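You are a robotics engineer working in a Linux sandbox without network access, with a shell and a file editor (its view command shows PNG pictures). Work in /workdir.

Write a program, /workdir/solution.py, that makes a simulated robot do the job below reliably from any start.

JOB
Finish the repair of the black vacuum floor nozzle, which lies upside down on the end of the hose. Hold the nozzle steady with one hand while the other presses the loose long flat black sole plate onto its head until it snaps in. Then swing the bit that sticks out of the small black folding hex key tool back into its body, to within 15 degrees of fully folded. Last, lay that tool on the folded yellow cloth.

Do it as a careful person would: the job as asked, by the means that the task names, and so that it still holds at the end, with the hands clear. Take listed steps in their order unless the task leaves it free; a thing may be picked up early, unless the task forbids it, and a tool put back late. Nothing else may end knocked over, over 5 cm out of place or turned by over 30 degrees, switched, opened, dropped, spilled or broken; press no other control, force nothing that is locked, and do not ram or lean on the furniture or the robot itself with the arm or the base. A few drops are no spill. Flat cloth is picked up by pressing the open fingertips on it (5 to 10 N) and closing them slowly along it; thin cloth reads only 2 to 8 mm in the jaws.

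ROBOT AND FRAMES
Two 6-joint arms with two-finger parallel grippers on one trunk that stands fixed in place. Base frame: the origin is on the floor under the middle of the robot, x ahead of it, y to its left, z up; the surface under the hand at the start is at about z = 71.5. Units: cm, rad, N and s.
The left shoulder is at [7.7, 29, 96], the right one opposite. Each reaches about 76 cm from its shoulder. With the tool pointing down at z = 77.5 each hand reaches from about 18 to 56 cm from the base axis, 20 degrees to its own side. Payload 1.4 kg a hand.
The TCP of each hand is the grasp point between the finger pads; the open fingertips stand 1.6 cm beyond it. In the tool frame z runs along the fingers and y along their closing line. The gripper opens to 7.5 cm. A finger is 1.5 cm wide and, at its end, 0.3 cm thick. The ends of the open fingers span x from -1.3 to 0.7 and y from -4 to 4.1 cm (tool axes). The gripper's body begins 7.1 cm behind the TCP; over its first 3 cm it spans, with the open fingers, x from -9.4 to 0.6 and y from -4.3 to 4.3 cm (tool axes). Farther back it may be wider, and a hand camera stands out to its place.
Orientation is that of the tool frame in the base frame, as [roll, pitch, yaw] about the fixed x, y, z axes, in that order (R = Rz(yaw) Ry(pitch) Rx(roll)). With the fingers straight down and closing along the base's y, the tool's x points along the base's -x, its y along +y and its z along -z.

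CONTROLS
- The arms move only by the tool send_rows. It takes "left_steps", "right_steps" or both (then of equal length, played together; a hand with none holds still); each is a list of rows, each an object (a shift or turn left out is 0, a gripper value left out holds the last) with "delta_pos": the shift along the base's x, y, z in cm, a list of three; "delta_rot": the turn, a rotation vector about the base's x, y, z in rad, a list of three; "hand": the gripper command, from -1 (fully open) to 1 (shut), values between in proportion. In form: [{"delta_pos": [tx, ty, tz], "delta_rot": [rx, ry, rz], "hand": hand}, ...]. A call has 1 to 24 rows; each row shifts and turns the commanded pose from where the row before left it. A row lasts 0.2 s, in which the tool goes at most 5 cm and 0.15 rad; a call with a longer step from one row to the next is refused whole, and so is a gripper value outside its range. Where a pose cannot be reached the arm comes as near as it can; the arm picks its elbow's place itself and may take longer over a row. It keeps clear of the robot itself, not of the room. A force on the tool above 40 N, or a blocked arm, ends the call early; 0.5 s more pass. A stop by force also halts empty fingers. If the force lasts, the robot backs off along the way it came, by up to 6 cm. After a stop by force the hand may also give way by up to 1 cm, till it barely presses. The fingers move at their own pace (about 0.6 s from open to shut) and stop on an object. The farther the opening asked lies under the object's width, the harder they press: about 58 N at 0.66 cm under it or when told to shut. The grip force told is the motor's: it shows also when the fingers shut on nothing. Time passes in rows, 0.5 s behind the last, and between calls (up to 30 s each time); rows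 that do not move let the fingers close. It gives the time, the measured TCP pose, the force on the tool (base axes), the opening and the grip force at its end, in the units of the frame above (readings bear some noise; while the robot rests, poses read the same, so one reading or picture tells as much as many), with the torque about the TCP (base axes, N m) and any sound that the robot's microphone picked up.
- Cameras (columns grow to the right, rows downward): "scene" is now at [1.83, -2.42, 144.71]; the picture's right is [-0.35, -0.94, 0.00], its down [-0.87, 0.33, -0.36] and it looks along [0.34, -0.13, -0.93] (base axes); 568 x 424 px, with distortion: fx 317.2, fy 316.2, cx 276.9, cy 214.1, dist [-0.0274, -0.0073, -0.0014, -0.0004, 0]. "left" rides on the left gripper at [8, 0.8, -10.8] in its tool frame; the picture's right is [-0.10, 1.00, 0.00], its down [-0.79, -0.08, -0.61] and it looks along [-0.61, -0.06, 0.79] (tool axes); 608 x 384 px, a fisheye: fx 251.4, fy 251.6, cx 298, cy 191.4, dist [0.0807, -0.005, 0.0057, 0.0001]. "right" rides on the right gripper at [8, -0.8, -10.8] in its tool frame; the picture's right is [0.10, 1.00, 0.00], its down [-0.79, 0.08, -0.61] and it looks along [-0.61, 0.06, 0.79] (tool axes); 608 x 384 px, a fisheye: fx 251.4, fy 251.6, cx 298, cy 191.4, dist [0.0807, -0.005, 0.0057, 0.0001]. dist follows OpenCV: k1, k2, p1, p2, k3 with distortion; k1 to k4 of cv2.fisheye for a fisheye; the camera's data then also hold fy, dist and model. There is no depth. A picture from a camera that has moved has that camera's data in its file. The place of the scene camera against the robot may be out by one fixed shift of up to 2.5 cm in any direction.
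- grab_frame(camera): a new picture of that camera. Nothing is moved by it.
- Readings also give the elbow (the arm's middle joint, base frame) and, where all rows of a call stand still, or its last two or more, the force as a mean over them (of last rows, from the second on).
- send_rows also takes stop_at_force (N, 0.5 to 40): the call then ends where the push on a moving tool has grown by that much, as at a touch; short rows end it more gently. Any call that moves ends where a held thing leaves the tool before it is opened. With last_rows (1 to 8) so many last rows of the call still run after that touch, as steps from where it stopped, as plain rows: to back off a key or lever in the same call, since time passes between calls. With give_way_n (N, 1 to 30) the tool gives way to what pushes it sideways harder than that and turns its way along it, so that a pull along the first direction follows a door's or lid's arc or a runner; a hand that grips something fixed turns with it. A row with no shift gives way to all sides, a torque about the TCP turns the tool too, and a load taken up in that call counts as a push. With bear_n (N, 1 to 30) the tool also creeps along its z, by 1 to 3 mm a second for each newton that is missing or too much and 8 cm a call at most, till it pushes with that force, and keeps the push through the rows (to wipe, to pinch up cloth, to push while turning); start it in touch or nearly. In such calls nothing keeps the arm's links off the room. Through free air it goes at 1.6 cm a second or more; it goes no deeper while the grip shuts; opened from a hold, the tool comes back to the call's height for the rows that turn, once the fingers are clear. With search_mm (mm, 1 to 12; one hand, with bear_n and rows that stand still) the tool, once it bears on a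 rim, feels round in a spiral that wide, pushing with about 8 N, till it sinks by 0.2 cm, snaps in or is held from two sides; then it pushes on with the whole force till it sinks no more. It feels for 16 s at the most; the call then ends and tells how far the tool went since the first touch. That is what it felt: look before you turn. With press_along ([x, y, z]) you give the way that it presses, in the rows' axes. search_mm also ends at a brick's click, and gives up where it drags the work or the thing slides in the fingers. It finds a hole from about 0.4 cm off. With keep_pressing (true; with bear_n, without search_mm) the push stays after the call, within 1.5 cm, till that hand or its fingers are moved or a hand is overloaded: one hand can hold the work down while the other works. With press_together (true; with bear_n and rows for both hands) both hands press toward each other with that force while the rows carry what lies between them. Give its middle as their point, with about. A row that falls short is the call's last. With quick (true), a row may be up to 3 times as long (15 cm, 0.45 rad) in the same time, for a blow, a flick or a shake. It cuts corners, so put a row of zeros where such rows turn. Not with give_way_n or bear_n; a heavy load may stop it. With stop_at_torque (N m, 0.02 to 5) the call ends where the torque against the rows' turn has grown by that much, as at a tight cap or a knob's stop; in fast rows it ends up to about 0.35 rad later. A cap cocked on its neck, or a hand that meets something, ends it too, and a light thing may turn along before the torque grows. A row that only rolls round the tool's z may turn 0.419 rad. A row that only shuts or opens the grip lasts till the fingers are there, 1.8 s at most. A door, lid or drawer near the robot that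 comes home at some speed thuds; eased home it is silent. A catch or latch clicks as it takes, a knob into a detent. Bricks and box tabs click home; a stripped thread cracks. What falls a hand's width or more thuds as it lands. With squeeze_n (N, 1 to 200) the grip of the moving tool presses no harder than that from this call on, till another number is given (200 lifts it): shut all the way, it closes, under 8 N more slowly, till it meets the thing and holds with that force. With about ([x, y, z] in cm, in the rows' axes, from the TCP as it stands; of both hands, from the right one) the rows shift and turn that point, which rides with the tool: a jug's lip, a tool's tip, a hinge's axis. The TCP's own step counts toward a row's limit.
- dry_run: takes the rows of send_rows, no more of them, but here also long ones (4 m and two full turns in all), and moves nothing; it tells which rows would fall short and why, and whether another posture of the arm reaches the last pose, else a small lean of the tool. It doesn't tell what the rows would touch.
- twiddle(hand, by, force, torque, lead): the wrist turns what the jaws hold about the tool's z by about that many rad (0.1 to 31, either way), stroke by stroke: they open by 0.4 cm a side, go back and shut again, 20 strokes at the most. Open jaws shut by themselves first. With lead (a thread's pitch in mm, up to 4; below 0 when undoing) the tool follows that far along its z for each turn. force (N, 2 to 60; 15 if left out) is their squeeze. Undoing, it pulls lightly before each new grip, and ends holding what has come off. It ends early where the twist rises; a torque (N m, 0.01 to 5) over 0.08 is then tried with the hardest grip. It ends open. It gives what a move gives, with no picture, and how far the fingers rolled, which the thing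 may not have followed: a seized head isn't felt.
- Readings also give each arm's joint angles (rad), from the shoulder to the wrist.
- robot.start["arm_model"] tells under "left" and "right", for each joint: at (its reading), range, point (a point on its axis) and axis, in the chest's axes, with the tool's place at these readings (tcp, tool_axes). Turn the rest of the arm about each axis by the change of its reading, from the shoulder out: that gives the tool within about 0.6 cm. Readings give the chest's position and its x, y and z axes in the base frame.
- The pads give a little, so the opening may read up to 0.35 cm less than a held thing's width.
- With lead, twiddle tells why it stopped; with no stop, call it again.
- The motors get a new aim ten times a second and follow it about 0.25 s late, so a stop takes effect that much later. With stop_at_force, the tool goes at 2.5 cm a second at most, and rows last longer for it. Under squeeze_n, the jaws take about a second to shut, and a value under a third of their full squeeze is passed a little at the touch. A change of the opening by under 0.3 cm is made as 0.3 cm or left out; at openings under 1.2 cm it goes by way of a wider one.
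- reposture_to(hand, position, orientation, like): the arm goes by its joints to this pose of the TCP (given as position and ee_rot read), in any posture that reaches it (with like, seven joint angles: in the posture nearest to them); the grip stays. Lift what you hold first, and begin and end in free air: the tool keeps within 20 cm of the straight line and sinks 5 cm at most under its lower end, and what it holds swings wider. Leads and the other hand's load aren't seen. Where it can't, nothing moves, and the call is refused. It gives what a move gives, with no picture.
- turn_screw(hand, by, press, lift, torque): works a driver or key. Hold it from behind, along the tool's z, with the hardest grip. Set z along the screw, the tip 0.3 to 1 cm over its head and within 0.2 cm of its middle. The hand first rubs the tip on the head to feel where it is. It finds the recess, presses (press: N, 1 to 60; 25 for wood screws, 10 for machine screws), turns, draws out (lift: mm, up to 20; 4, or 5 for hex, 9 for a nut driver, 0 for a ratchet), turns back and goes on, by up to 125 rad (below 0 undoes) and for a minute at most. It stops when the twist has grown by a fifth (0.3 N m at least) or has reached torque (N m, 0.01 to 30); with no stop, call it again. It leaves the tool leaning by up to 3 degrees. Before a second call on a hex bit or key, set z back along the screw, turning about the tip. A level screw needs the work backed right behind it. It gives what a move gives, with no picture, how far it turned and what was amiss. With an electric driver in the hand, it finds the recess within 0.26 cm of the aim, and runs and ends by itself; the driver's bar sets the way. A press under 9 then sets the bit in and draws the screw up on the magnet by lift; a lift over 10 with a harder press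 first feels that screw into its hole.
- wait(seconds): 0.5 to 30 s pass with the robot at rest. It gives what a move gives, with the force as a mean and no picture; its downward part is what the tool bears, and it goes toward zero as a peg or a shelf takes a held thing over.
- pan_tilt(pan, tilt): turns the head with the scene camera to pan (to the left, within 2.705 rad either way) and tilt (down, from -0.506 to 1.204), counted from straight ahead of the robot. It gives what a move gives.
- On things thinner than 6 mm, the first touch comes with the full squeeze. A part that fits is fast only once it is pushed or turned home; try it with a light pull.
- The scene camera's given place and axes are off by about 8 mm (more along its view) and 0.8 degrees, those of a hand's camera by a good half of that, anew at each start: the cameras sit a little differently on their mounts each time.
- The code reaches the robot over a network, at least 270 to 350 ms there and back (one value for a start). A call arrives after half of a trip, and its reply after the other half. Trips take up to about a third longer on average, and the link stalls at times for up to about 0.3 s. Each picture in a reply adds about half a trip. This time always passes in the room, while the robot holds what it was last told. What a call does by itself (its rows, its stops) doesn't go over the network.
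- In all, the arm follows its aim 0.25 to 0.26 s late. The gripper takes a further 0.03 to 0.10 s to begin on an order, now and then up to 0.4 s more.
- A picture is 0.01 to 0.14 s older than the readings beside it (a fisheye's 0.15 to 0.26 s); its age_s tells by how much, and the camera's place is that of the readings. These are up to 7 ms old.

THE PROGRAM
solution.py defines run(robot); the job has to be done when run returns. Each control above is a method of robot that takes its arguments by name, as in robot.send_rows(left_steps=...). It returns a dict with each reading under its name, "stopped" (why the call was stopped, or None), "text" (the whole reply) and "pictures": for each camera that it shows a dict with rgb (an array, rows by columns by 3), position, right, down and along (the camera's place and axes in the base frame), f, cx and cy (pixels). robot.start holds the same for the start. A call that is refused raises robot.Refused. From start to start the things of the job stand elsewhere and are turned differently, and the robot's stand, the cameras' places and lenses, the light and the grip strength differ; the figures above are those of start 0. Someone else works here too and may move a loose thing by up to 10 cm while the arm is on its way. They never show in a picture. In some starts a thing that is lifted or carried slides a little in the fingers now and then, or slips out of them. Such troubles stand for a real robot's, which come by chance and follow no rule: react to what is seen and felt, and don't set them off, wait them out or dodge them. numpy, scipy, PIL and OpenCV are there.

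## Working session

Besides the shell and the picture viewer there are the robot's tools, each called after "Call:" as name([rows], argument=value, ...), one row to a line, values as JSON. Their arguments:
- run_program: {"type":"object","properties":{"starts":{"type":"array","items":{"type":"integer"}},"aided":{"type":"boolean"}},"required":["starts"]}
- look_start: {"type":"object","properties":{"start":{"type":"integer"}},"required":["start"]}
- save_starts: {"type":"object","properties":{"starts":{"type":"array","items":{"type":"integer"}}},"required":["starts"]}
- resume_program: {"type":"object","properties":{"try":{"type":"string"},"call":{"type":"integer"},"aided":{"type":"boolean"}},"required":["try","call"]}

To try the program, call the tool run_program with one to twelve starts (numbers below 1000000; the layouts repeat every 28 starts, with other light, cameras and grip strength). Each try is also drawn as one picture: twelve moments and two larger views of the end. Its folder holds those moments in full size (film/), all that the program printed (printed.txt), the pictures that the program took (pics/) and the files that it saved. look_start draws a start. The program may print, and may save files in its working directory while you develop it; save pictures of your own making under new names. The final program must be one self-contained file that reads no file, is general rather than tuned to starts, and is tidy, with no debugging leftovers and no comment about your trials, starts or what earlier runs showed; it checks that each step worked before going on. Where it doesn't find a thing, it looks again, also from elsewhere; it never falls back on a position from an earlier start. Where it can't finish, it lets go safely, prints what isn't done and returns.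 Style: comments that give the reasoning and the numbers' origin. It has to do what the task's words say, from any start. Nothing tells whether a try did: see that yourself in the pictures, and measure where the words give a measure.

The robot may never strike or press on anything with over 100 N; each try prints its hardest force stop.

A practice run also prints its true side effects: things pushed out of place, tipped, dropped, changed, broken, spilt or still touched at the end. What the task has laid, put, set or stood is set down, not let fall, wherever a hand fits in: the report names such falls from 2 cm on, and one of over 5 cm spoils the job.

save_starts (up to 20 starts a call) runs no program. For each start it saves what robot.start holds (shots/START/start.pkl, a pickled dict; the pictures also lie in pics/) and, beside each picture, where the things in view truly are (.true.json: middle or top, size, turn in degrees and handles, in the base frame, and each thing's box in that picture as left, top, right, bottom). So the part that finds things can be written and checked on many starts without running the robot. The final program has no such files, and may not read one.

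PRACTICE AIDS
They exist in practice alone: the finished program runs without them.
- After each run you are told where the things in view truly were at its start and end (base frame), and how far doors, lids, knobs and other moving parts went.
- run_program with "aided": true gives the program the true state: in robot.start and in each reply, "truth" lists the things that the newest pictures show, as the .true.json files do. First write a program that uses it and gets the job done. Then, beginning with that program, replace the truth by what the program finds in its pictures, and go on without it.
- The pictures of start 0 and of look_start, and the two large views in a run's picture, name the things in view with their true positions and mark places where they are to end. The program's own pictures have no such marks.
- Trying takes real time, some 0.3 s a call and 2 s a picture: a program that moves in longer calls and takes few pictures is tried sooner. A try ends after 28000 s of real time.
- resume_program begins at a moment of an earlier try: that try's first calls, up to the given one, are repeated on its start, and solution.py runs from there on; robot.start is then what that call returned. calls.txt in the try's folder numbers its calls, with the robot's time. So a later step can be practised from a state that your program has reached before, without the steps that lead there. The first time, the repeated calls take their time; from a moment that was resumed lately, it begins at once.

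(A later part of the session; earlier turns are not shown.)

View /workdir/view/z0.png

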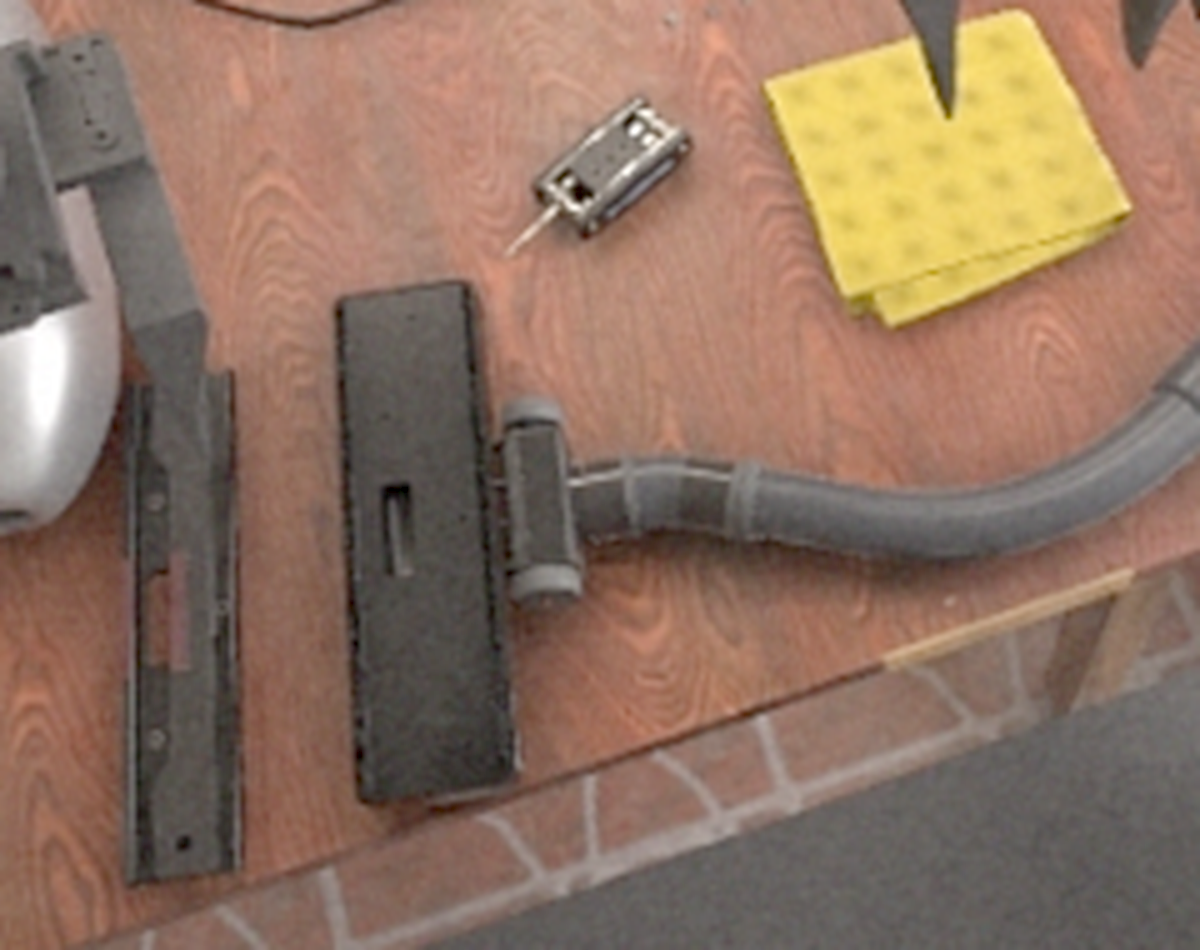

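View /workdir/view/z1.png

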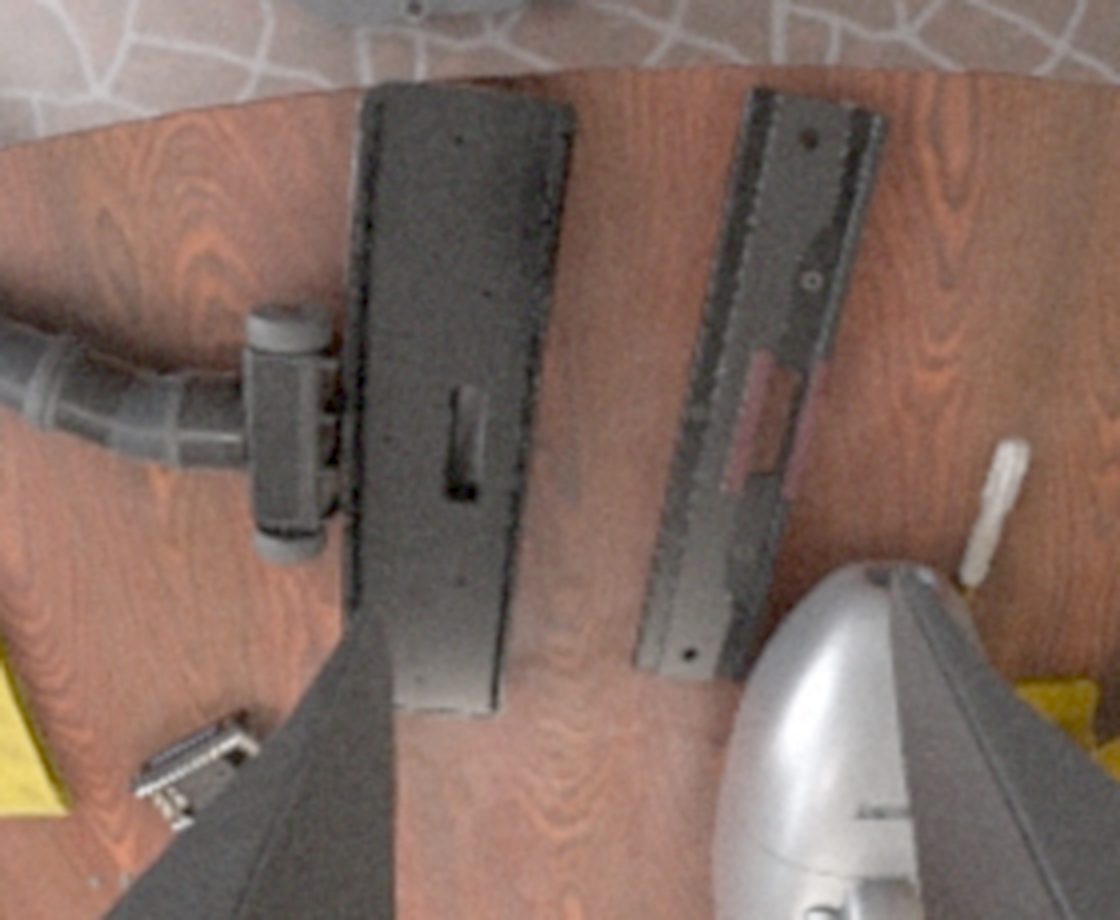

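```bash
cd /workdir; mkdir -p dev; cat > dev/lib.py <<'E'
import numpy as np, cv2, pickle, json, time
from scipy.spatial.transform import Rotation as Rot
from scipy.optimize import least_squares
np.set_printoptions(precision=2, suppress=True, linewidth=200)
def rv(v): return Rot.from_rotvec(v).as_matrix()
def logr(R): return Rot.from_matrix(R).as_rotvec()
def Rz(a): return rv([0,0,a])
def Ry(a): return rv([0,a,0])
def Rx(a): return rv([a,0,0])
DOWN=np.diag([-1.,1,-1])
D=np.radians
def down(yaw=0,tilt=0,roll=0):
    # tilt>0: fingers point outward (along heading)
    return Rz(D(yaw))@Ry(-D(tilt))@Rx(D(roll))@DOWN
class Kin:
    def __init__(s,start,side):
        m=start['arm_model'][side]; k=[0,1,3,4,5,6]
        s.q0=np.array(m['at'])[k]; s.rng=np.array(m['range'])[k]
        c=np.array(start['chest position'])
        s.pt=np.array(m['point'])[k]+c; s.ax=np.array(m['axis'])[k]; s.ax/=np.linalg.norm(s.ax,axis=1)[:,None]
        s.tcp=np.array(m['tcp'])+c; s.R0=Rot.from_matrix(np.array(m['tool_axes']).T).as_matrix()
    def fk(s,q,full=False):
        R=np.eye(3); t=np.zeros(3); P=[];A=[]
        for i in range(6):
            P.append(R@s.pt[i]+t); A.append(R@s.ax[i])
            Ri=rv(s.ax[i]*(q[i]-s.q0[i])); t=t+R@(s.pt[i]-Ri@s.pt[i]); R=R@Ri
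        if full: return R@s.tcp+t,R@s.R0,np.array(P),np.array(A)
        return R@s.tcp+t,R@s.R0
    def ik(s,p,R,q=None,n=60):
        q=(s.q0 if q is None else q).copy()
        for _ in range(n):
            p1,R1,P,A=s.fk(q,True)
            e=np.r_[p-p1,20*logr(R@R1.T)]
            if np.linalg.norm(e)<0.01: break
            J=np.vstack([np.cross(A,p1-P).T,20*A.T])
            dq=J.T@np.linalg.solve(J@J.T+1.0*np.eye(6),e)
            dq*=min(1,0.4/np.abs(dq).max())
            q=np.clip(q+dq,s.rng[:,0],s.rng[:,1])
        return q,np.linalg.norm(e)
class Bot:
    def __init__(s,robot):
        s.r=robot; s.last=robot.start
        s.cmd={h:s.pose(h) for h in ('left','right')}
        s.n=0; s.log=[]
    def pose(s,h,r=None):
        r=r or s.last
        return np.array(r[h+'_position'],float),Rot.from_euler('xyz',r[h+'_ee_rot']).as_matrix()
    def show(s,tag=''):
        r=s.last
        o=f"[{tag}] t={r['t']} stop={r['stopped']}"
        for h in ('left','right'):
            p,R=s.pose(h); c,Rc=s.cmd[h]
            o+=f"\n   {h[0]} p={p} e={p-c} er={np.degrees(logr(R@Rc.T))} F={np.array(r[h+'_force'])} T={r[h+'_ft_torque']} w={r[h+'_width']} g={r[h+'_grasp_force']}"
        print(o)
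    def rows(s,h,p,R,n,grip=None):
        c,Rc=s.cmd[h]; dp=(np.array(p)-c)/n; dr=logr(R@Rc.T)/n
        rows=[{'delta_pos':dp.tolist(),'delta_rot':dr.tolist()} for _ in range(n)]
        if grip is not None: rows[0]['hand']=float(grip)
        return rows
    def move(s,step=3.5,rstep=0.12,still=0,kw={},tag='',**goals):
        n=1
        G={}
        for h,g in goals.items():
            p=s.cmd[h][0] if g[0] is None else np.array(g[0],float); R=s.cmd[h][1] if g[1] is None else g[1]
            G[h]=(p,R,g[2] if len(g)>2 else None)
            n=max(n,int(np.ceil(np.linalg.norm(p-s.cmd[h][0])/step)),int(np.ceil(np.linalg.norm(logr(R@s.cmd[h][1].T))/rstep)))
        rows={h:s.rows(h,g[0],g[1],n,g[2])+[{'delta_pos':[0,0,0]}]*still for h,g in G.items()}
        for i in range(0,n+still,24):
            s.last=s.r.send_rows(**{h+'_steps':v[i:i+24] for h,v in rows.items()},**kw)
            if s.last['stopped']: break
        for h,g in G.items():
            s.cmd[h]=s.pose(h) if s.last['stopped'] else (g[0],g[1])
        s.show(tag)
        return s.last
    def grab(s,cam,tag=''):
        r=s.r.grab_frame(camera=cam)
        s.log.append((tag,cam,{k:v for k,v in r.items()}))
        return r
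    def save(s):
        pickle.dump(s.log,open('log.pkl','wb'))
def truth(r,name):
    t=r.get('truth')
    if isinstance(t,dict): t=t.get('things')
    for x in t or []:
        if x['name']==name: return x
E
cat > dev/mk.sh <<'E'
#!/bin/bash
cd /workdir; cat dev/lib.py "$@" > solution.py
E
chmod +x dev/mk.sh
cat > dev/reach.py <<'E'
from lib import *
st=pickle.load(open('/workdir/shots/0/start.pkl','rb'))
for side in ['left','right']:
    K=Kin(st,side)
    p,R,P,A=K.fk(K.q0,True)
    print(side,np.linalg.norm(np.diff(P,axis=0),axis=1), (P-p)@R)
K=Kin(st,'left')
for p,yaw in [((63,14.9,72.5),-45),((66.5,11.4,72.5),-45),((63,7.8,72.5),-45),((57.2,2.9,74),-56),((53.7,-0.6,74),-56),((39,20,72.5),0)]:
    for tilt in (0,10,20,30,40):
        q,e=K.ik(np.array(p),down(yaw,tilt))
        print(p,yaw,tilt,q,round(e,2))
E
cd dev; python3 reach.py
```

```text
left [ 4.55 26.4  25.23  8.38  5.3 ] [[ 24.89  16.78   8.04]
 [ 23.12  15.78   3.97]
 [ 17.33  12.58 -21.6 ]
 [ -4.42   0.03 -24.03]
 [ -7.81  -1.98 -16.63]
 [ -4.4   -0.   -13.1 ]]
right [ 4.55 26.4  25.23  8.39  5.3 ] [[ 32.07  -7.75   3.03]
 [ 30.1   -7.31  -1.06]
 [ 20.27  -5.09 -25.46]
 [ -4.39   0.05 -24.02]
 [ -8.26   0.81 -16.62]
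 [ -4.4    0.   -13.1 ]]
(63, 14.9, 72.5) -45 0 [ 0.29  1.66  0.03  1.37  1.57 -0.5 ] 7.6
(63, 14.9, 72.5) -45 10 [ 0.27  1.46  0.43  1.05  1.49 -0.51] 4.61
(63, 14.9, 72.5) -45 20 [ 0.25  1.43  0.51  0.88  1.39 -0.51] 1.55
(63, 14.9, 72.5) -45 30 [ 0.22  1.32  0.76  0.6   1.3  -0.5 ] 0.01
(63, 14.9, 72.5) -45 40 [ 0.19  1.18  1.13  0.23  1.2  -0.48] 0.0
(66.5, 11.4, 72.5) -45 0 [ 0.33  1.62  0.12  1.28  1.57 -0.47] 11.05
(66.5, 11.4, 72.5) -45 10 [ 0.31  1.58  0.19  1.08  1.49 -0.47] 7.45
(66.5, 11.4, 72.5) -45 20 [ 0.29  1.47  0.43  0.87  1.41 -0.47] 5.09
(66.5, 11.4, 72.5) -45 30 [ 0.26  1.44  0.54  0.67  1.32 -0.46] 2.01
(66.5, 11.4, 72.5) -45 40 [ 0.24  1.42  0.63  0.47  1.23 -0.44] 0.0
(63, 7.8, 72.5) -45 0 [ 0.4   1.61  0.13  1.28  1.57 -0.39] 9.41
(63, 7.8, 72.5) -45 10 [ 0.38  1.58  0.19  1.1   1.5  -0.4 ] 5.92
(63, 7.8, 72.5) -45 20 [ 0.36  1.47  0.43  0.88  1.43 -0.4 ] 3.27
(63, 7.8, 72.5) -45 30 [ 0.34  1.58  0.24  0.84  1.35 -0.39] 0.02
(63, 7.8, 72.5) -45 40 [ 0.32  1.25  0.98  0.27  1.28 -0.37] 0.0
(57.2, 2.9, 74) -56 0 [ 0.52  1.58  0.14  1.34  1.57 -0.46] 6.8
(57.2, 2.9, 74) -56 10 [ 0.5   1.43  0.43  1.08  1.49 -0.47] 3.81
(57.2, 2.9, 74) -56 20 [ 0.47  1.49  0.33  1.    1.41 -0.48] 0.52
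(57.2, 2.9, 74) -56 30 [ 0.45  1.22  0.92  0.55  1.32 -0.47] 0.0
(57.2, 2.9, 74) -56 40 [ 0.42  1.09  1.24  0.19  1.22 -0.45] 0.0
(53.7, -0.6, 74) -56 0 [ 0.6   1.57  0.16  1.34  1.57 -0.38] 5.85
(53.7, -0.6, 74) -56 10 [ 0.58  1.43  0.43  1.08  1.5  -0.39] 2.81
(53.7, -0.6, 74) -56 20 [ 0.56  1.37  0.56  0.89  1.43 -0.4 ] 0.0
(53.7, -0.6, 74) -56 30 [ 0.54  1.14  1.08  0.44  1.36 -0.39] 0.01
(53.7, -0.6, 74) -56 40 [ 0.51  1.03  1.37  0.1   1.28 -0.37] 0.0
(39, 20, 72.5) 0 0 [0.26 0.8  1.8  0.54 1.57 0.26] 0.0
(39, 20, 72.5) 0 10 [0.28 0.68 2.01 0.28 1.62 0.28] 0.0
(39, 20, 72.5) 0 20 [ 0.31  0.6   2.21 -0.    1.67  0.29] 0.0
(39, 20, 72.5) 0 30 [ 0.34  0.56  2.39 -0.3   1.74  0.29] 0.0
(39, 20, 72.5) 0 40 [ 0.37  0.57  2.54 -0.63  1.81  0.29] 0.0
```

```bash
cd /workdir; cat > dev/e1.py <<'E'
def run(robot):
    b=Bot(robot)
    b.show('start')
    b.move(left=([39,14,86],down(0,0)),right=([55,-7,84],down(26,15)),still=2,tag='a')
    b.grab('left');b.grab('right')
    b.move(left=([40,20,80],down(-11,0)),right=([57,-5,78],down(26,15)),still=2,tag='b')
    b.grab('left');b.grab('right')
    b.move(left=([41,7,81],down(-11,0)),right=([55,-6,77],down(26,35)),still=2,tag='c')
    b.grab('left');b.grab('right')
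    b.move(left=([36,8,78],down(-11,25)),right=([54,-9,77],down(70,20)),still=2,tag='d')
    b.grab('left');b.grab('right')
    b.move(left=([38,8,82],down(-80,10)),right=([54,-12,80],down(70,20)),still=2,tag='d')
    b.grab('left');b.grab('scene')
    b.move(left=([38,20,86],down(-11,0)),tag='e')
    r=b.move(left=([34,20,78],down(-11,10)),still=2,tag='e')
    b.grab('left')
    print(r['text'])
    print({k:v for k,v in r.items() if k not in('text','pictures','truth')}, list(r['pictures']))
    b.save()
E
dev/mk.sh dev/e1.py
```

```text
(no output)
```

Call:
run_program(starts=[0], aided=true)

```text
start 0: the program ran to its end; ended at 23 s after 18 calls; force stops 0; side effects: none; picture: runs/003_start0/film.png
truly, at the start (base frame, cm): vacuum floor nozzle middle [35.5, -1.5, 73.5], turned 150.0 degrees; nozzle head middle [38.4, 7.6, 72.8], turned to 0.0 degrees (shut -14.0, open 14.0); fold-out cross-head bit middle [53.7, -2.4, 72.5], turned to 178.0 degrees (shut 0.0, open 180.0); folding hex key tool middle [55.8, -7.2, 72.6], turned 26.0 degrees; folded cleaning cloth middle [50.0, -24.0, 72.5], turned -90.0 degrees; vacuum hose handle middle [33.4, -19.9, 73.4], turned 150.0 degrees; near nozzle wheel middle [32.9, 2.7, 74.4], turned to 0.0 degrees (shut 0.0, open 360.0); nozzle sole plate middle [39.0, 20.1, 72.0], turned -90.0 degrees; far nozzle wheel middle [41.7, 1.0, 74.4], turned to 0.0 degrees (shut 0.0, open 360.0); hand vacuum switch middle [58.9, 25.0, 86.4], turned to -11.0 degrees (shut -11.0, open 11.0); hand vacuum dust cup middle [50.4, 25.8, 76.8], turned -95.0 degrees; dust cup release button middle [58.8, 22.4, 82.6], slid to -0.0 (shut 0.0, open 0.3); fan speed knob middle [53.0, 39.4, 97.5], turned to 0.0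 degrees (shut 0.0, open 100.0); clear-handled screwdriver middle [46.8, 31.1, 72.0], turned -99.0 degrees; steel parts dish middle [65.0, -32.5, 72.3], turned -86.0 degrees; fan front grille middle [54.5, 45.2, 87.0], turned -91.0 degrees
truly, at the end (base frame, cm): vacuum floor nozzle middle [35.5, -1.5, 73.5], turned 150.0 degrees; nozzle head middle [38.4, 7.6, 72.8], turned to 0.0 degrees (shut -14.0, open 14.0); fold-out cross-head bit middle [53.7, -2.4, 72.5], turned to 178.0 degrees (shut 0.0, open 180.0); folding hex key tool middle [55.8, -7.2, 72.6], turned 26.0 degrees; folded cleaning cloth middle [50.0, -24.0, 72.5], turned -90.0 degrees; nozzle sole plate middle [39.0, 20.1, 72.0], turned -90.0 degrees; four millimetre hex key middle [55.9, -9.5, 72.7], turned to 0.0 degrees (shut 0.0, open 180.0); five millimetre hex key middle [56.4, -9.2, 72.7], turned to 0.0 degrees (shut 0.0, open 180.0); six millimetre hex key middle [57.2, -8.8, 72.7], turned to 0.0 degrees (shut 0.0, open 180.0); three millimetre hex key middle [55.7, -4.9, 72.6], turned to 0.0 degrees (shut 0.0, open 180.0); near nozzle wheel middle [32.9, 2.7, 74.4], turned to 0.0 degrees (shut 0.0, open 360.0); grit crumb middle [64.6, -15.6, 71.8], turned 61.0 degrees; grit crumb middle [64.9, -13.2, 71.7], turned -162.0 degrees; grit crumb middle [64.8, -17.7, 71.7], turned -72.0 degrees; far nozzle wheel middle [41.7, 1.0, 74.4], turned to 0.0 degrees (shut 0.0, open 360.0); grit crumb middle [67.2, -13.4, 71.8], turned -73.0 degrees
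truly, parts that move: nozzle head turns from -14 (shut) to 14 (open) degrees: 0 at the start, 0 to 0 on the way, 0 at the end; fold-out cross-head bit turns from 0 (shut) to 180 (open) degrees: 178 at the start, 178 to 178 on the way, 178 at the end; near nozzle wheel turns from 0 (shut) to 360 (open) degrees: 0 at the start, 0 to 0 on the way, 0 at the end; far nozzle wheel turns from 0 (shut) to 360 (open) degrees: 0 at the start, 0 to 0 on the way, 0 at the end; hand vacuum switch turns from -11 (shut) to 11 (open) degrees: -11 at the start, -11 to -11 on the way, -11 at the end; dust cup release button slides from 0 (shut) to 3 (open) mm: -0 at the start, -0 to -0 on the way, -0 at the end; fan speed knob turns from 0 (shut) to 100 (open) degrees: 0 at the start, 0 to 0 on the way, 0 at the end; six millimetre hex key turns from 0 (shut) to 180 (open) degrees: 0 at the start, 0 to 0 on the way, 0 at the end
0.2] T=[0.02, -0.04, 0.02] w=7.5 g=0.0
   r p=[ 51.98 -13.7   83.99] e=[-2.02 -1.7   3.99] er=[-0.6   0.71 -0.24] F=[ 3.3  0.9 -0.6] T=[-0.03, -0.06, -0.06] w=7.5 g=0.2
[e] t=20.2 stop=None
   l p=[37.33 15.82 89.59] e=[-0.67 -4.18  3.59] er=[-0.26  0.44  6.73] F=[ 2.8 -1.6 -0.8] T=[-0.01, -0.04, -0.02] w=7.5 g=0.1
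   r p=[ 51.99 -13.71  84.03] e=[-2.01 -1.71  4.03] er=[-0.63  0.61 -0.28] F=[ 2.1  0.5 -0.9] T=[-0.03, -0.07, -0.05] w=7.5 g=0.1
[e] t=22.1 stop=None
   l p=[33.3  16.06 81.84] e=[-0.7  -3.94  3.84] er=[-1.4   0.9   7.16] F=[ 3.7 -1.2 -0.6] T=[-0.01, 0.04, 0.0] w=7.5 g=0.0
   r p=[ 52.   -13.71  84.04] e=[-2.   -1.71  4.04] er=[-0.63  0.61 -0.28] F=[ 1.6  1.4 -1.2] T=[-0.01, -0.07, -0.02] w=7.5 g=0.0
t: 22.1
left_position: [33.3, 16.06, 81.84]
left_ee_rot: [-3.115, 0.162, 3.079]
left_force: [3.7, -1.2, -0.6]
left_mean force: [4.0, -1.81, -1.53]
left_ft_torque: [-0.01, 0.04, 0.0]
left_width: 7.5
left_grasp_force: 0.0
left_joint angles: [0.438, 0.323, 0.0, 2.114, 0.543, 1.606, 0.372]
left_elbow: [15.41, 25.61, 121.0]
right_position: [52.0, -13.71, 84.04]
right_ee_rot: [3.135, 0.335, -1.927]
right_force: [1.6, 1.4, -1.2]
right_mean force: [2.73, 1.48, -1.54]
right_ft_torque: [-0.01, -0.07, -0.02]
right_width: 7.5
right_grasp_force: 0.0
right_joint angles: [0.318, 0.848, 0.0, 1.162, 0.922, 1.306, -0.869]
right_elbow: [26.71, -23.21, 113.49]
left joints allow a turn about the tool's z of: [2.618, -1.745]
chest position: [-0.0, -0.01, 96.0]
chest axes: [[1.0, 0.0, 0.0], [0.0, 1.0, 0.0], [0.0, 0.0, 1.0]]
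head pan, tilt: [-0.36, 1.201]
{'stopped': None, 't': 22.1, 'left_position': [33.3, 16.06, 81.84], 'left_ee_rot': [-3.115, 0.162, 3.079], 'left_force': [3.7, -1.2, -0.6], 'left_mean force': [4.0, -1.81, -1.53], 'left_ft_torque': [-0.01, 0.04, 0.0], 'left_width': 7.5, 'left_grasp_force': 0.0, 'left_joint angles': [0.438, 0.323, 0.0, 2.114, 0.543, 1.606, 0.372], 'left_elbow': [15.41, 25.61, 121.0], 'right_position': [52.0, -13.71, 84.04], 'right_ee_rot': [3.135, 0.335, -1.927], 'right_force': [1.6, 1.4, -1.2], 'right_mean force': [2.73, 1.48, -1.54], 'right_ft_torque': [-0.01, -0.07, -0.02], 'right_width': 7.5, 'right_grasp_force': 0.0, 'right_joint angles': [0.318, 0.848, 0.0, 1.162, 0.922, 1.306, -0.869], 'right_elbow': [26.71, -23.21, 113.49], "left joints allow a turn about the tool's z of": [2.618, -1.745], 'chest position': [-0.0, -0.01, 96.0], 'chest axes': [[1.0, 0.0, 0.0], [0.0, 1.0, 0.0], [0.0, 0.0, 1.0]], 'head pan, tilt': [-0.36, 1.201]} []
```

```bash
cd /workdir; ls runs/003_start0 runs/003_start0/*/; cat runs/003_start0/calls.txt | cut -c1-200; head -24 runs/003_start0/printed.txt
```

```text
runs/003_start0:
calls.txt
film
film.png
log.pkl
pics
printed.txt
solution.py

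runs/003_start0/film/:
00_0s.png
01_0s.png
02_5s.png
03_5s.png
04_12s.png
05_12s.png
06_17s.png
07_17s.png
08_22s.png
09_22s.png
10_23s.png
11_23s.png

runs/003_start0/pics/:
000_left.json
000_left.png
000_right.json
000_right.png
000_scene.json
000_scene.png
002_left.json
002_left.png
003_right.json
003_right.png
005_left.json
005_left.png
007_right.json
007_right.png
009_left.json
009_left.png
010_right.json
010_right.png
013_left.json
013_left.png
014_right.json
014_right.png
016_left.json
016_left.png
017_scene.json
017_scene.png
021_left.json
021_left.png
1 2.8 s send_rows
2 3.2 s grab_frame
3 3.7 s grab_frame
4 4.9 s send_rows
5 5.2 s grab_frame
6 5.8 s grab_frame
7 8.0 s send_rows
8 8.3 s grab_frame
9 8.8 s grab_frame
10 11.7 s send_rows
11 12.0 s grab_frame
12 12.5 s grab_frame
13 16.1 s send_rows
14 16.5 s grab_frame
15 17.0 s grab_frame
16 20.2 s send_rows
17 22.1 s send_rows
18 22.4 s grab_frame
[start] t=0.0 stop=None
   l p=[ 30.79  13.15 100.1 ] e=[0. 0. 0.] er=[0. 0. 0.] F=[-0.7 -1.  -0.3] T=[-0.02, -0.02, -0.02] w=7.5 g=0.1
   r p=[ 38.05 -22.26  95.04] e=[0. 0. 0.] er=[0. 0. 0.] F=[-0.2  0.9 -0.1] T=[0.05, 0.01, -0.03] w=7.5 g=0.0
[a] t=2.8 stop=None
   l p=[38.85 14.42 86.27] e=[-0.15  0.42  0.27] er=[ 0.21 -0.   -0.03] F=[-4.5  1.3 -0.6] T=[0.07, 0.07, 0.03] w=7.5 g=0.1
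   r p=[54.99 -7.07 84.39] e=[-0.01 -0.07  0.39] er=[ 0.1  -0.28 -0.31] F=[ 4.1  1.8 -0.1] T=[-0.06, 0.07, -0.02] w=7.5 g=0.1
[b] t=4.9 stop=None
   l p=[39.71 16.01 84.64] e=[-0.29 -3.99  4.64] er=[-0.15 -0.91  7.3 ] F=[-3.6 -0.2  1.7] T=[0.03, 0.0, 0.05] w=7.5 g=0.1
   r p=[55.11 -6.94 83.57] e=[-1.89 -1.94  5.57] er=[ 0.11 -0.15 -0.23] F=[-4.9 -1.8  1.9] T=[-0.01, 0.0, -0.05] w=7.5 g=0.0
[c] t=8.0 stop=None
   l p=[40.44  3.02 85.41] e=[-0.56 -3.98  4.41] er=[-0.45 -0.52  7.01] F=[-4.4  2.5  0.6] T=[-0.06, -0.03, -0.01] w=7.5 g=0.0
   r p=[52.9  -8.04 81.23] e=[-2.1  -2.04  4.23] er=[-0.6   0.85 -0.3 ] F=[ 7.6  4.9 -1. ] T=[-0.07, 0.07, -0.03] w=7.5 g=0.0
[d] t=11.7 stop=None
   l p=[35.32  4.08 81.75] e=[-0.68 -3.92  3.75] er=[-2.44  1.31  6.29] F=[ 3.7 -1.7 -1.3] T=[0.02, 0.07, -0.09] w=7.5 g=0.0
   r p=[ 52.02 -10.65  82.36] e=[-1.98 -1.65  5.36] er=[ 0.02 -0.44 -0.16] F=[-5.8 -2.4 -0.3] T=[-0.06, -0.05, 0.03] w=7.5 g=0.1
[d] t=16.1 stop=None
   l p=[37.31  4.01 86.26] e=[-0.69 -3.99  4.26] er=[-0.51  0.78  7.44] F=[-4.7  3.  -0.2] T=[0.02, -0.04, 0.02] w=7.5 g=0.0
   r p=[ 51.98 -13.7   83.99] e=[-2.02 -1.7   3.99] er=[-0.6   0.71 -0.24] F=[ 3.3  0.9 -0.6] T=[-0.03, -0.06, -0.06] w=7.5 g=0.2
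[e] t=20.2 stop=None
   l p=[37.33 15.82 89.59] e=[-0.67 -4.18  3.59] er=[-0.26  0.44  6.73] F=[ 2.8 -1.6 -0.8] T=[-0.01, -0.04, -0.02] w=7.5 g=0.1
   r p=[ 51.99 -13.71  84.03] e=[-2.01 -1.71  4.03] er=[-0.63  0.61 -0.28] F=[ 2.1  0.5 -0.9] T=[-0.03, -0.07, -0.05] w=7.5 g=0.1
[e] t=22.1 stop=None
   l p=[33.3  16.06 81.84] e=[-0.7  -3.94  3.84] er=[-1.4   0.9   7.16] F=[ 3.7 -1.2 -0.6] T=[-0.01, 0.04, 0.0] w=7.5 g=0.0
   r p=[ 52.   -13.71  84.04] e=[-2.   -1.71  4.04] er=[-0.63  0.61 -0.28] F=[ 1.6  1.4 -1.2] T=[-0.01, -0.07, -0.02] w=7.5 g=0.0
```

```bash
cd /workdir; cat > dev/mont.py <<'E'
import sys,numpy as np
from PIL import Image,ImageDraw
# usage: mont.py out cols scale gamma files...
out,cols,sc,g=sys.argv[1],int(sys.argv[2]),float(sys.argv[3]),float(sys.argv[4])
ims=[]
for f in sys.argv[5:]:
    crop=None
    if '@' in f: f,c=f.split('@'); crop=tuple(map(int,c.split(',')))
    a=Image.open(f).convert('RGB')
    if crop: a=a.crop(crop)
    a=a.resize((int(a.width*sc),int(a.height*sc)),Image.LANCZOS)
    a=Image.fromarray((255*(np.array(a)/255.)**g).astype('uint8'))
    ImageDraw.Draw(a).text((3,3),'/'.join(f.split('/')[-3::2]),fill=(0,255,0))
    ims.append(a)
w=max(i.width for i in ims);h=max(i.height for i in ims)
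M=Image.new('RGB',(w*cols,h*((len(ims)+cols-1)//cols)))
for k,i in enumerate(ims): M.paste(i,((k%cols)*w,(k//cols)*h))
M.save(out)
E
P=runs/003_start0/pics; python3 dev/mont.py view/a.png 2 1.5 0.65 $P/002_left.png $P/009_left.png $P/013_left.png $P/021_left.png;  python3 dev/mont.py view/b.png 2 3 0.7 $P/003_right.png@150,50,450,250 $P/007_right.png@150,50,450,250 $P/010_right.png@150,50,450,250 $P/014_right.png@150,50,450,250
```

```text
(no output)
```

View /workdir/view/a.png

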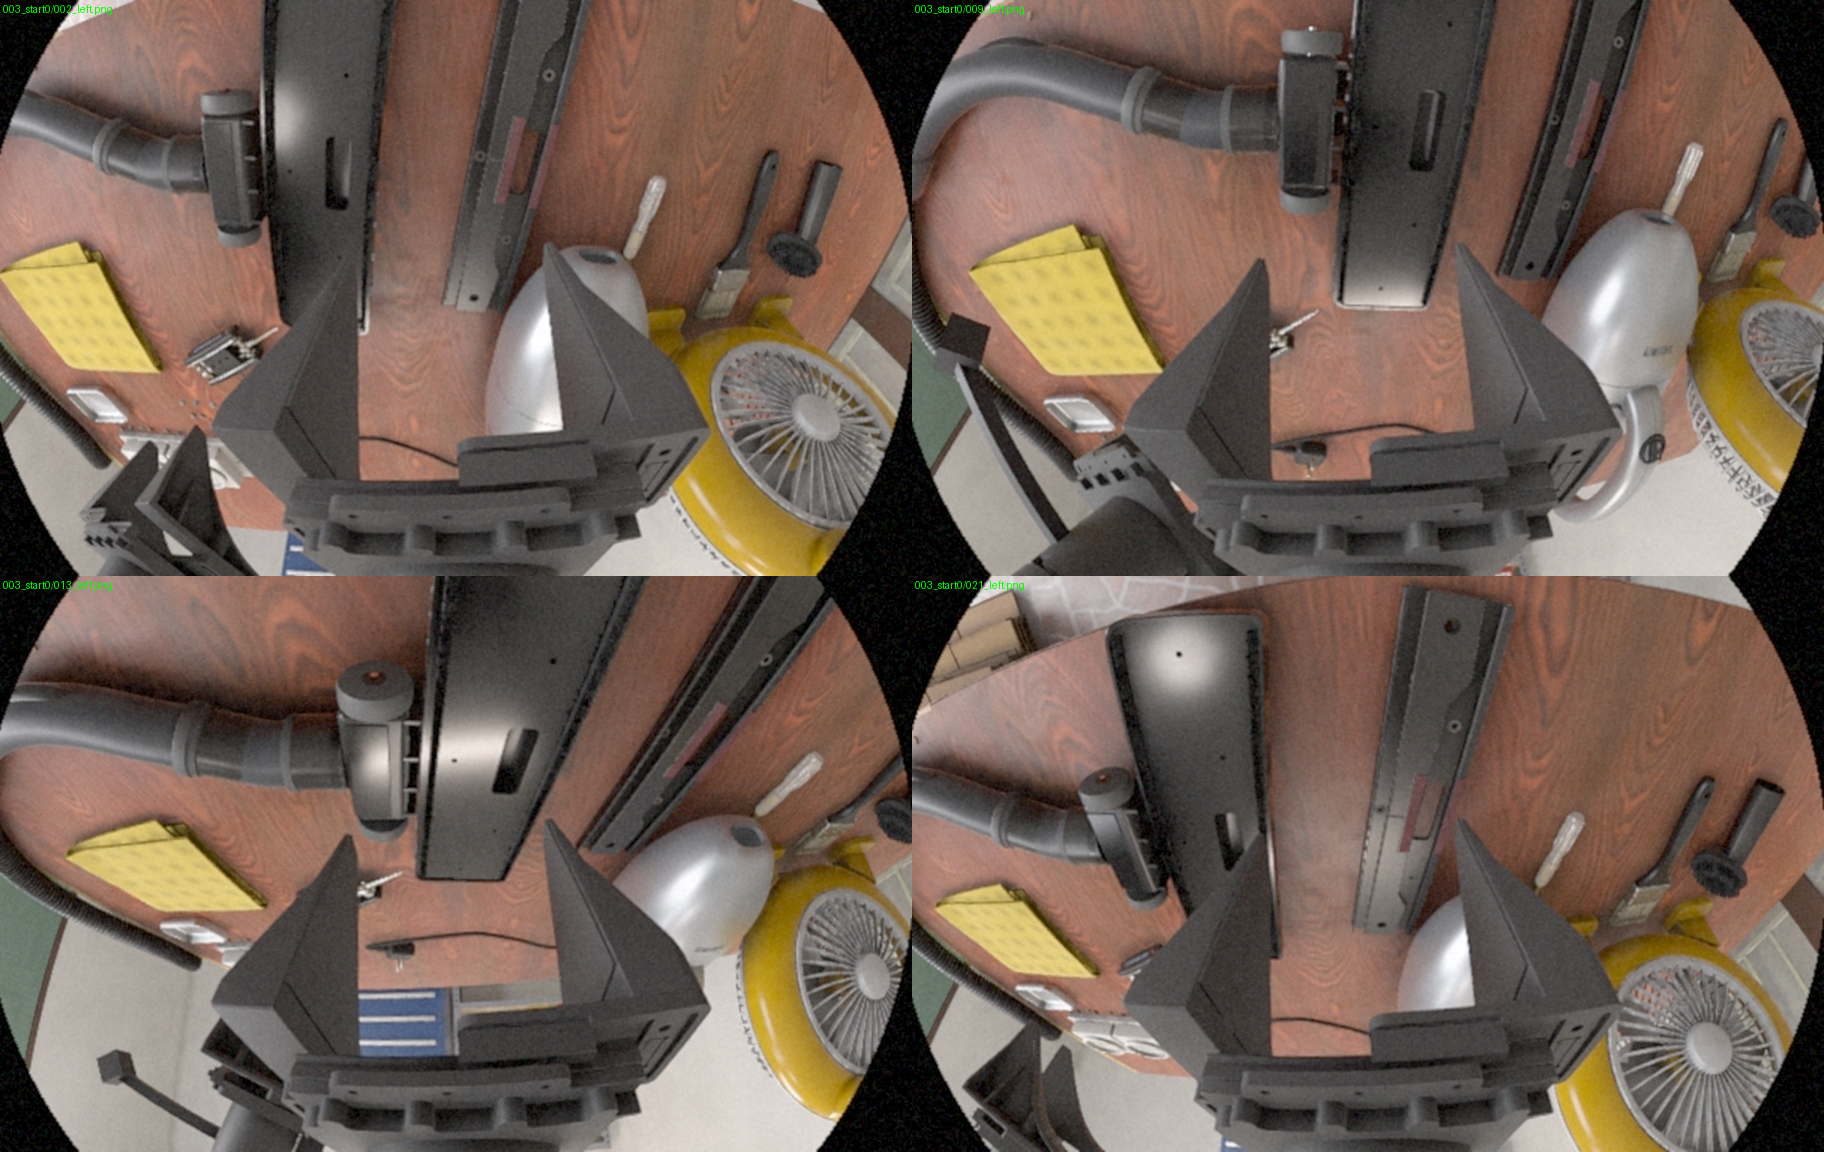

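View /workdir/view/b.png

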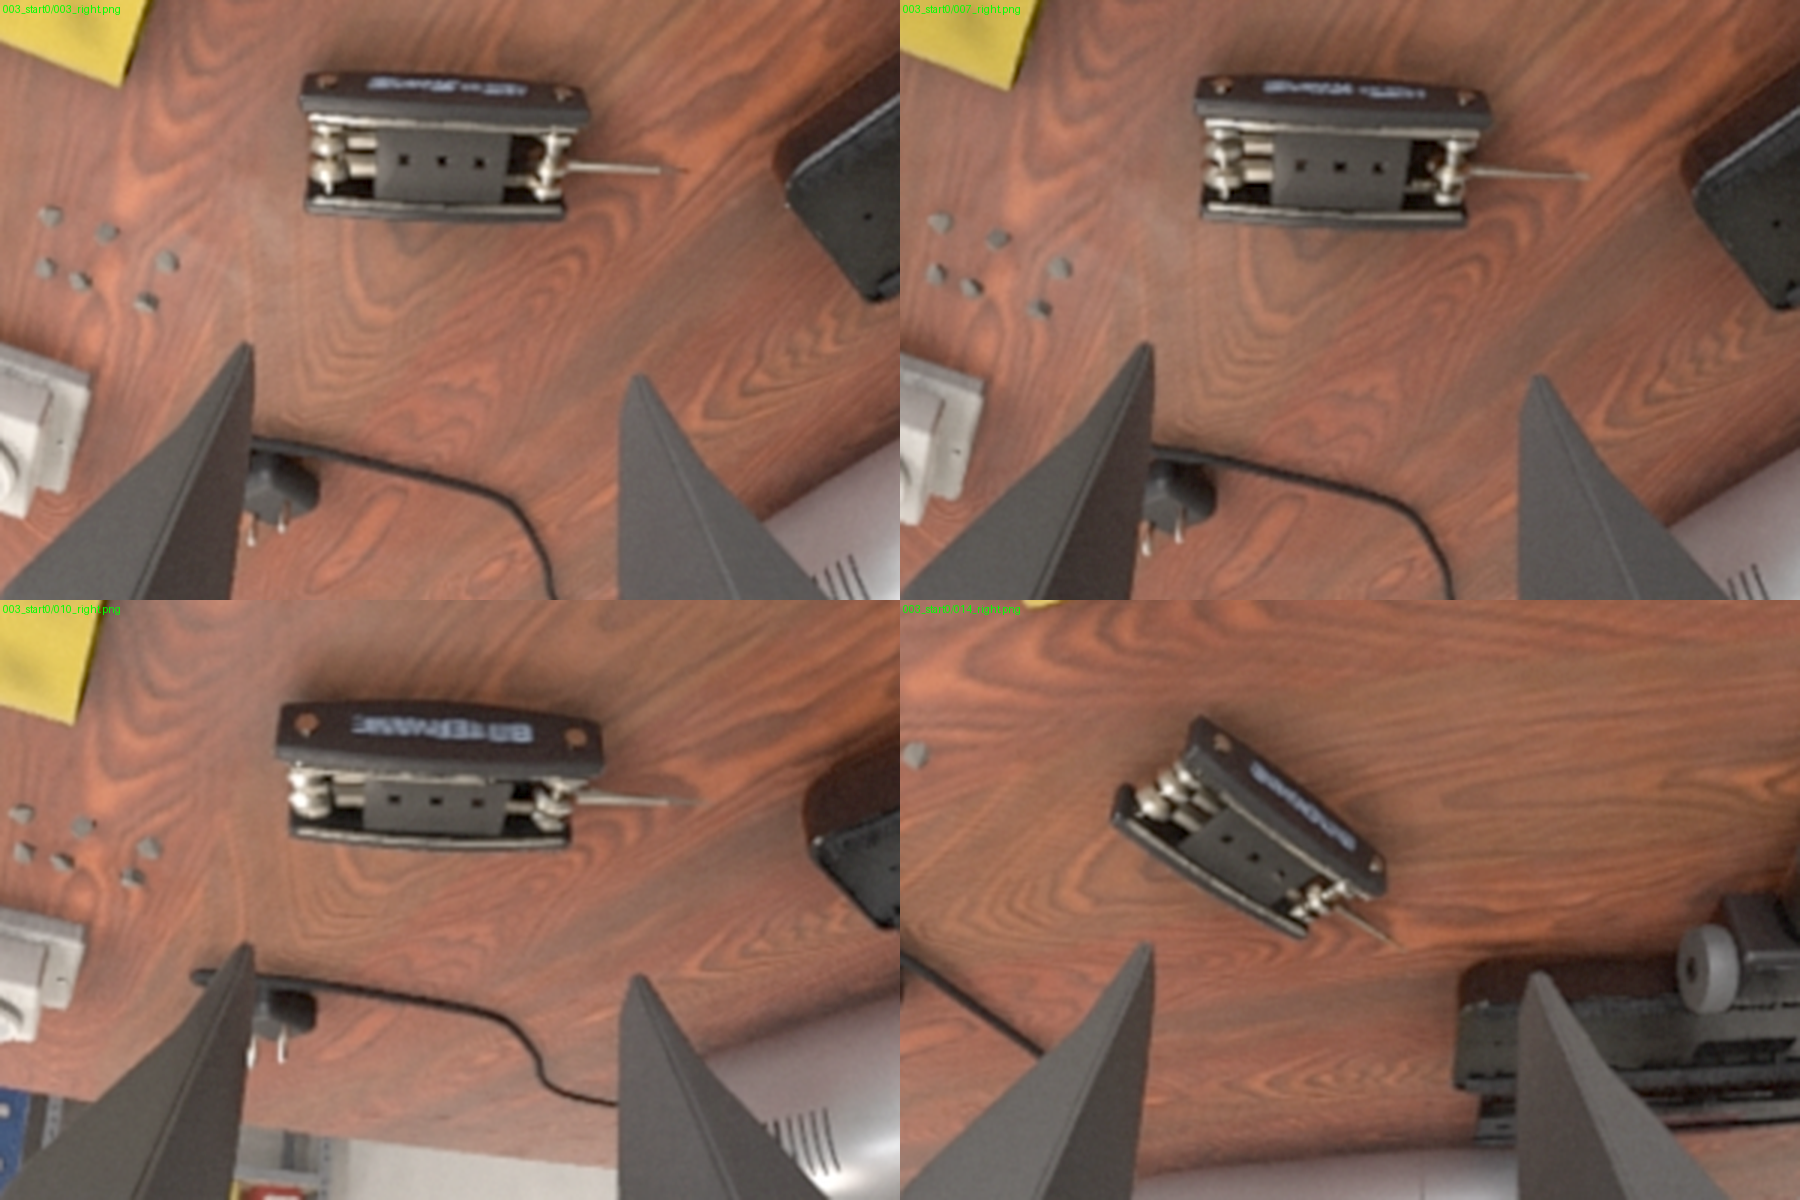

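```bash
cd /workdir; cat >> dev/lib.py <<'E'
def cam_axes(c): return np.array([c['right'],c['down'],c['along']],float).T
def project(c,P,pos=None,R=None):
    R=cam_axes(c) if R is None else R; pos=np.array(c['position']) if pos is None else pos
    X=(np.asarray(P,float)-pos)@R; k=c['dist']
    if c['model']=='fisheye':
        r=np.hypot(X[...,0],X[...,1])+1e-9; th=np.arctan2(r,X[...,2]); t2=th*th
        s=th*(1+t2*(k[0]+t2*(k[1]+t2*(k[2]+t2*k[3]))))/r
        x,y=X[...,0]*s,X[...,1]*s
    else:
        z=np.maximum(X[...,2],1e-3); a,b=X[...,0]/z,X[...,1]/z; r2=np.minimum(a*a+b*b,3)
        g=1+r2*(k[0]+r2*(k[1]+r2*k[4]))
        x=a*g+2*k[2]*a*b+k[3]*(r2+2*a*a); y=b*g+k[2]*(r2+2*b*b)+2*k[3]*a*b
    return np.stack([c['f']*x+c['cx'],c['fy']*y+c['cy']],-1)
def rays(c,uv,R=None):
    R=cam_axes(c) if R is None else R
    uv=np.asarray(uv,float); x=(uv[...,0]-c['cx'])/c['f']; y=(uv[...,1]-c['cy'])/c['fy']; k=c['dist']
    if c['model']=='fisheye':
        d=np.hypot(x,y)+1e-9; th=d.copy()
        for _ in range(12):
            t2=th*th; th=d/(1+t2*(k[0]+t2*(k[1]+t2*(k[2]+t2*k[3]))))
        X=np.stack([x/d*np.sin(th),y/d*np.sin(th),np.cos(th)],-1)
    else:
        a,b=x.copy(),y.copy()
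        for _ in range(8):
            r2=a*a+b*b; g=1+r2*(k[0]+r2*(k[1]+r2*k[4]))
            a,b=(x-2*k[2]*a*b-k[3]*(r2+2*a*a))/g,(y-k[2]*(r2+2*b*b)-2*k[3]*a*b)/g
        X=np.stack([a,b,np.ones_like(a)],-1); X/=np.linalg.norm(X,axis=-1,keepdims=True)
    return X@R.T
def ortho(c,rgb,ctr,yaw,hw,hh,res,pos=None,R=None):
    u=np.arange(-hw,hw,res); v=np.arange(hh,-hh,-res); U,V=np.meshgrid(u,v)
    P=np.stack([U,V,0*U],-1)@Rz(D(yaw)).T+np.array(ctr)
    uv=project(c,P,pos,R).astype('float32')
    return cv2.remap(rgb,uv[...,0],uv[...,1],cv2.INTER_CUBIC)
def loadpic(path):
    c=json.load(open(path+'.json')); c['rgb']=cv2.imread(path+'.png')[...,::-1].copy(); return c
def savepic(path,rgb,g=1): cv2.imwrite(path,(255*(np.asarray(rgb)[...,::-1]/255.)**g).astype('uint8'))
E
cd dev; python3 - <<'E'
from lib import *
for s in range(28):
    T={}
    for c in ['scene','left','right']:
        for x in json.load(open(f'../shots/{s}/pics/000_{c}.true.json'))['things']: T[x['name']]=x
    b=T.get('fold-out cross-head bit'); t=T['folding hex key tool']
    if b:
        d=np.array(b['centre'])-b['pivot']; R=Rz(D(t['yaw']))
        print(s,'fold dir z',np.round(-np.cross(b['axis'],d)[2],1),'piv',(np.array(b['pivot'])-t['centre'])@R,'ax',np.array(b['axis'])@R,t['size'],t['tilt'])
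P='../runs/003_start0/pics/'
ims=[]
for n in ['002_left','009_left','021_left']:
    c=loadpic(P+n)
    ims.append(ortho(c,c['rgb'],[38.7,13,73.2],-11,16,14,0.04))
savepic('../view/a.png',np.hstack(ims[:2]),0.55)
E
```

```text
0 fold dir z -1.9 piv [0.19 3.36 0.  ] ax [1. 0. 0.] [4.1, 8.2, 2.2] 1
3 fold dir z -1.9 piv [0.11 3.31 0.  ] ax [ 1.   -0.01  0.  ] [4.1, 8.2, 2.2] 1
4 fold dir z -2.0 piv [0.18 3.3  0.  ] ax [1. 0. 0.] [4.1, 8.2, 2.2] 1
5 fold dir z -2.0 piv [0.2  3.35 0.  ] ax [ 1. -0.  0.] [4.1, 8.2, 2.2] 1
6 fold dir z -2.0 piv [0.21 3.27 0.  ] ax [1. 0. 0.] [4.1, 8.2, 2.2] 1
7 fold dir z -2.0 piv [0.22 3.29 0.  ] ax [0.99 0.01 0.  ] [4.1, 8.2, 2.2] 1
10 fold dir z -2.0 piv [0.26 3.3  0.  ] ax [ 1.   -0.01  0.  ] [4.1, 8.2, 2.2] 1
11 fold dir z -2.0 piv [0.22 3.21 0.  ] ax [1.   0.01 0.  ] [4.1, 8.2, 2.2] 1
15 fold dir z -2.0 piv [0.2 3.2 0. ] ax [ 1. -0.  0.] [4.1, 8.2, 2.2] 1
16 fold dir z -1.9 piv [0.2 3.3 0. ] ax [ 1.   -0.01  0.  ] [4.1, 8.2, 2.2] 1
17 fold dir z -1.9 piv [0.21 3.35 0.  ] ax [1. 0. 0.] [4.1, 8.2, 2.2] 1
18 fold dir z -1.9 piv [0.27 3.32 0.  ] ax [ 1. -0.  0.] [4.1, 8.2, 2.2] 1
19 fold dir z -2.0 piv [0.16 3.3  0.  ] ax [ 1.   -0.01  0.  ] [4.1, 8.2, 2.2] 1
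20 fold dir z -1.9 piv [0.18 3.31 0.  ] ax [1.   0.01 0.  ] [4.1, 8.2, 2.2] 1
21 fold dir z -2.0 piv [0.18 3.32 0.  ] ax [1.   0.01 0.  ] [4.1, 8.2, 2.2] 1
24 fold dir z -1.9 piv [0.19 3.35 0.  ] ax [1. 0. 0.] [4.1, 8.2, 2.2] 1
25 fold dir z -2.0 piv [0.3  3.33 0.  ] ax [ 1. -0.  0.] [4.1, 8.2, 2.2] 1
26 fold dir z -2.0 piv [0.16 3.25 0.  ] ax [ 1. -0.  0.] [4.1, 8.2, 2.2] 1
```

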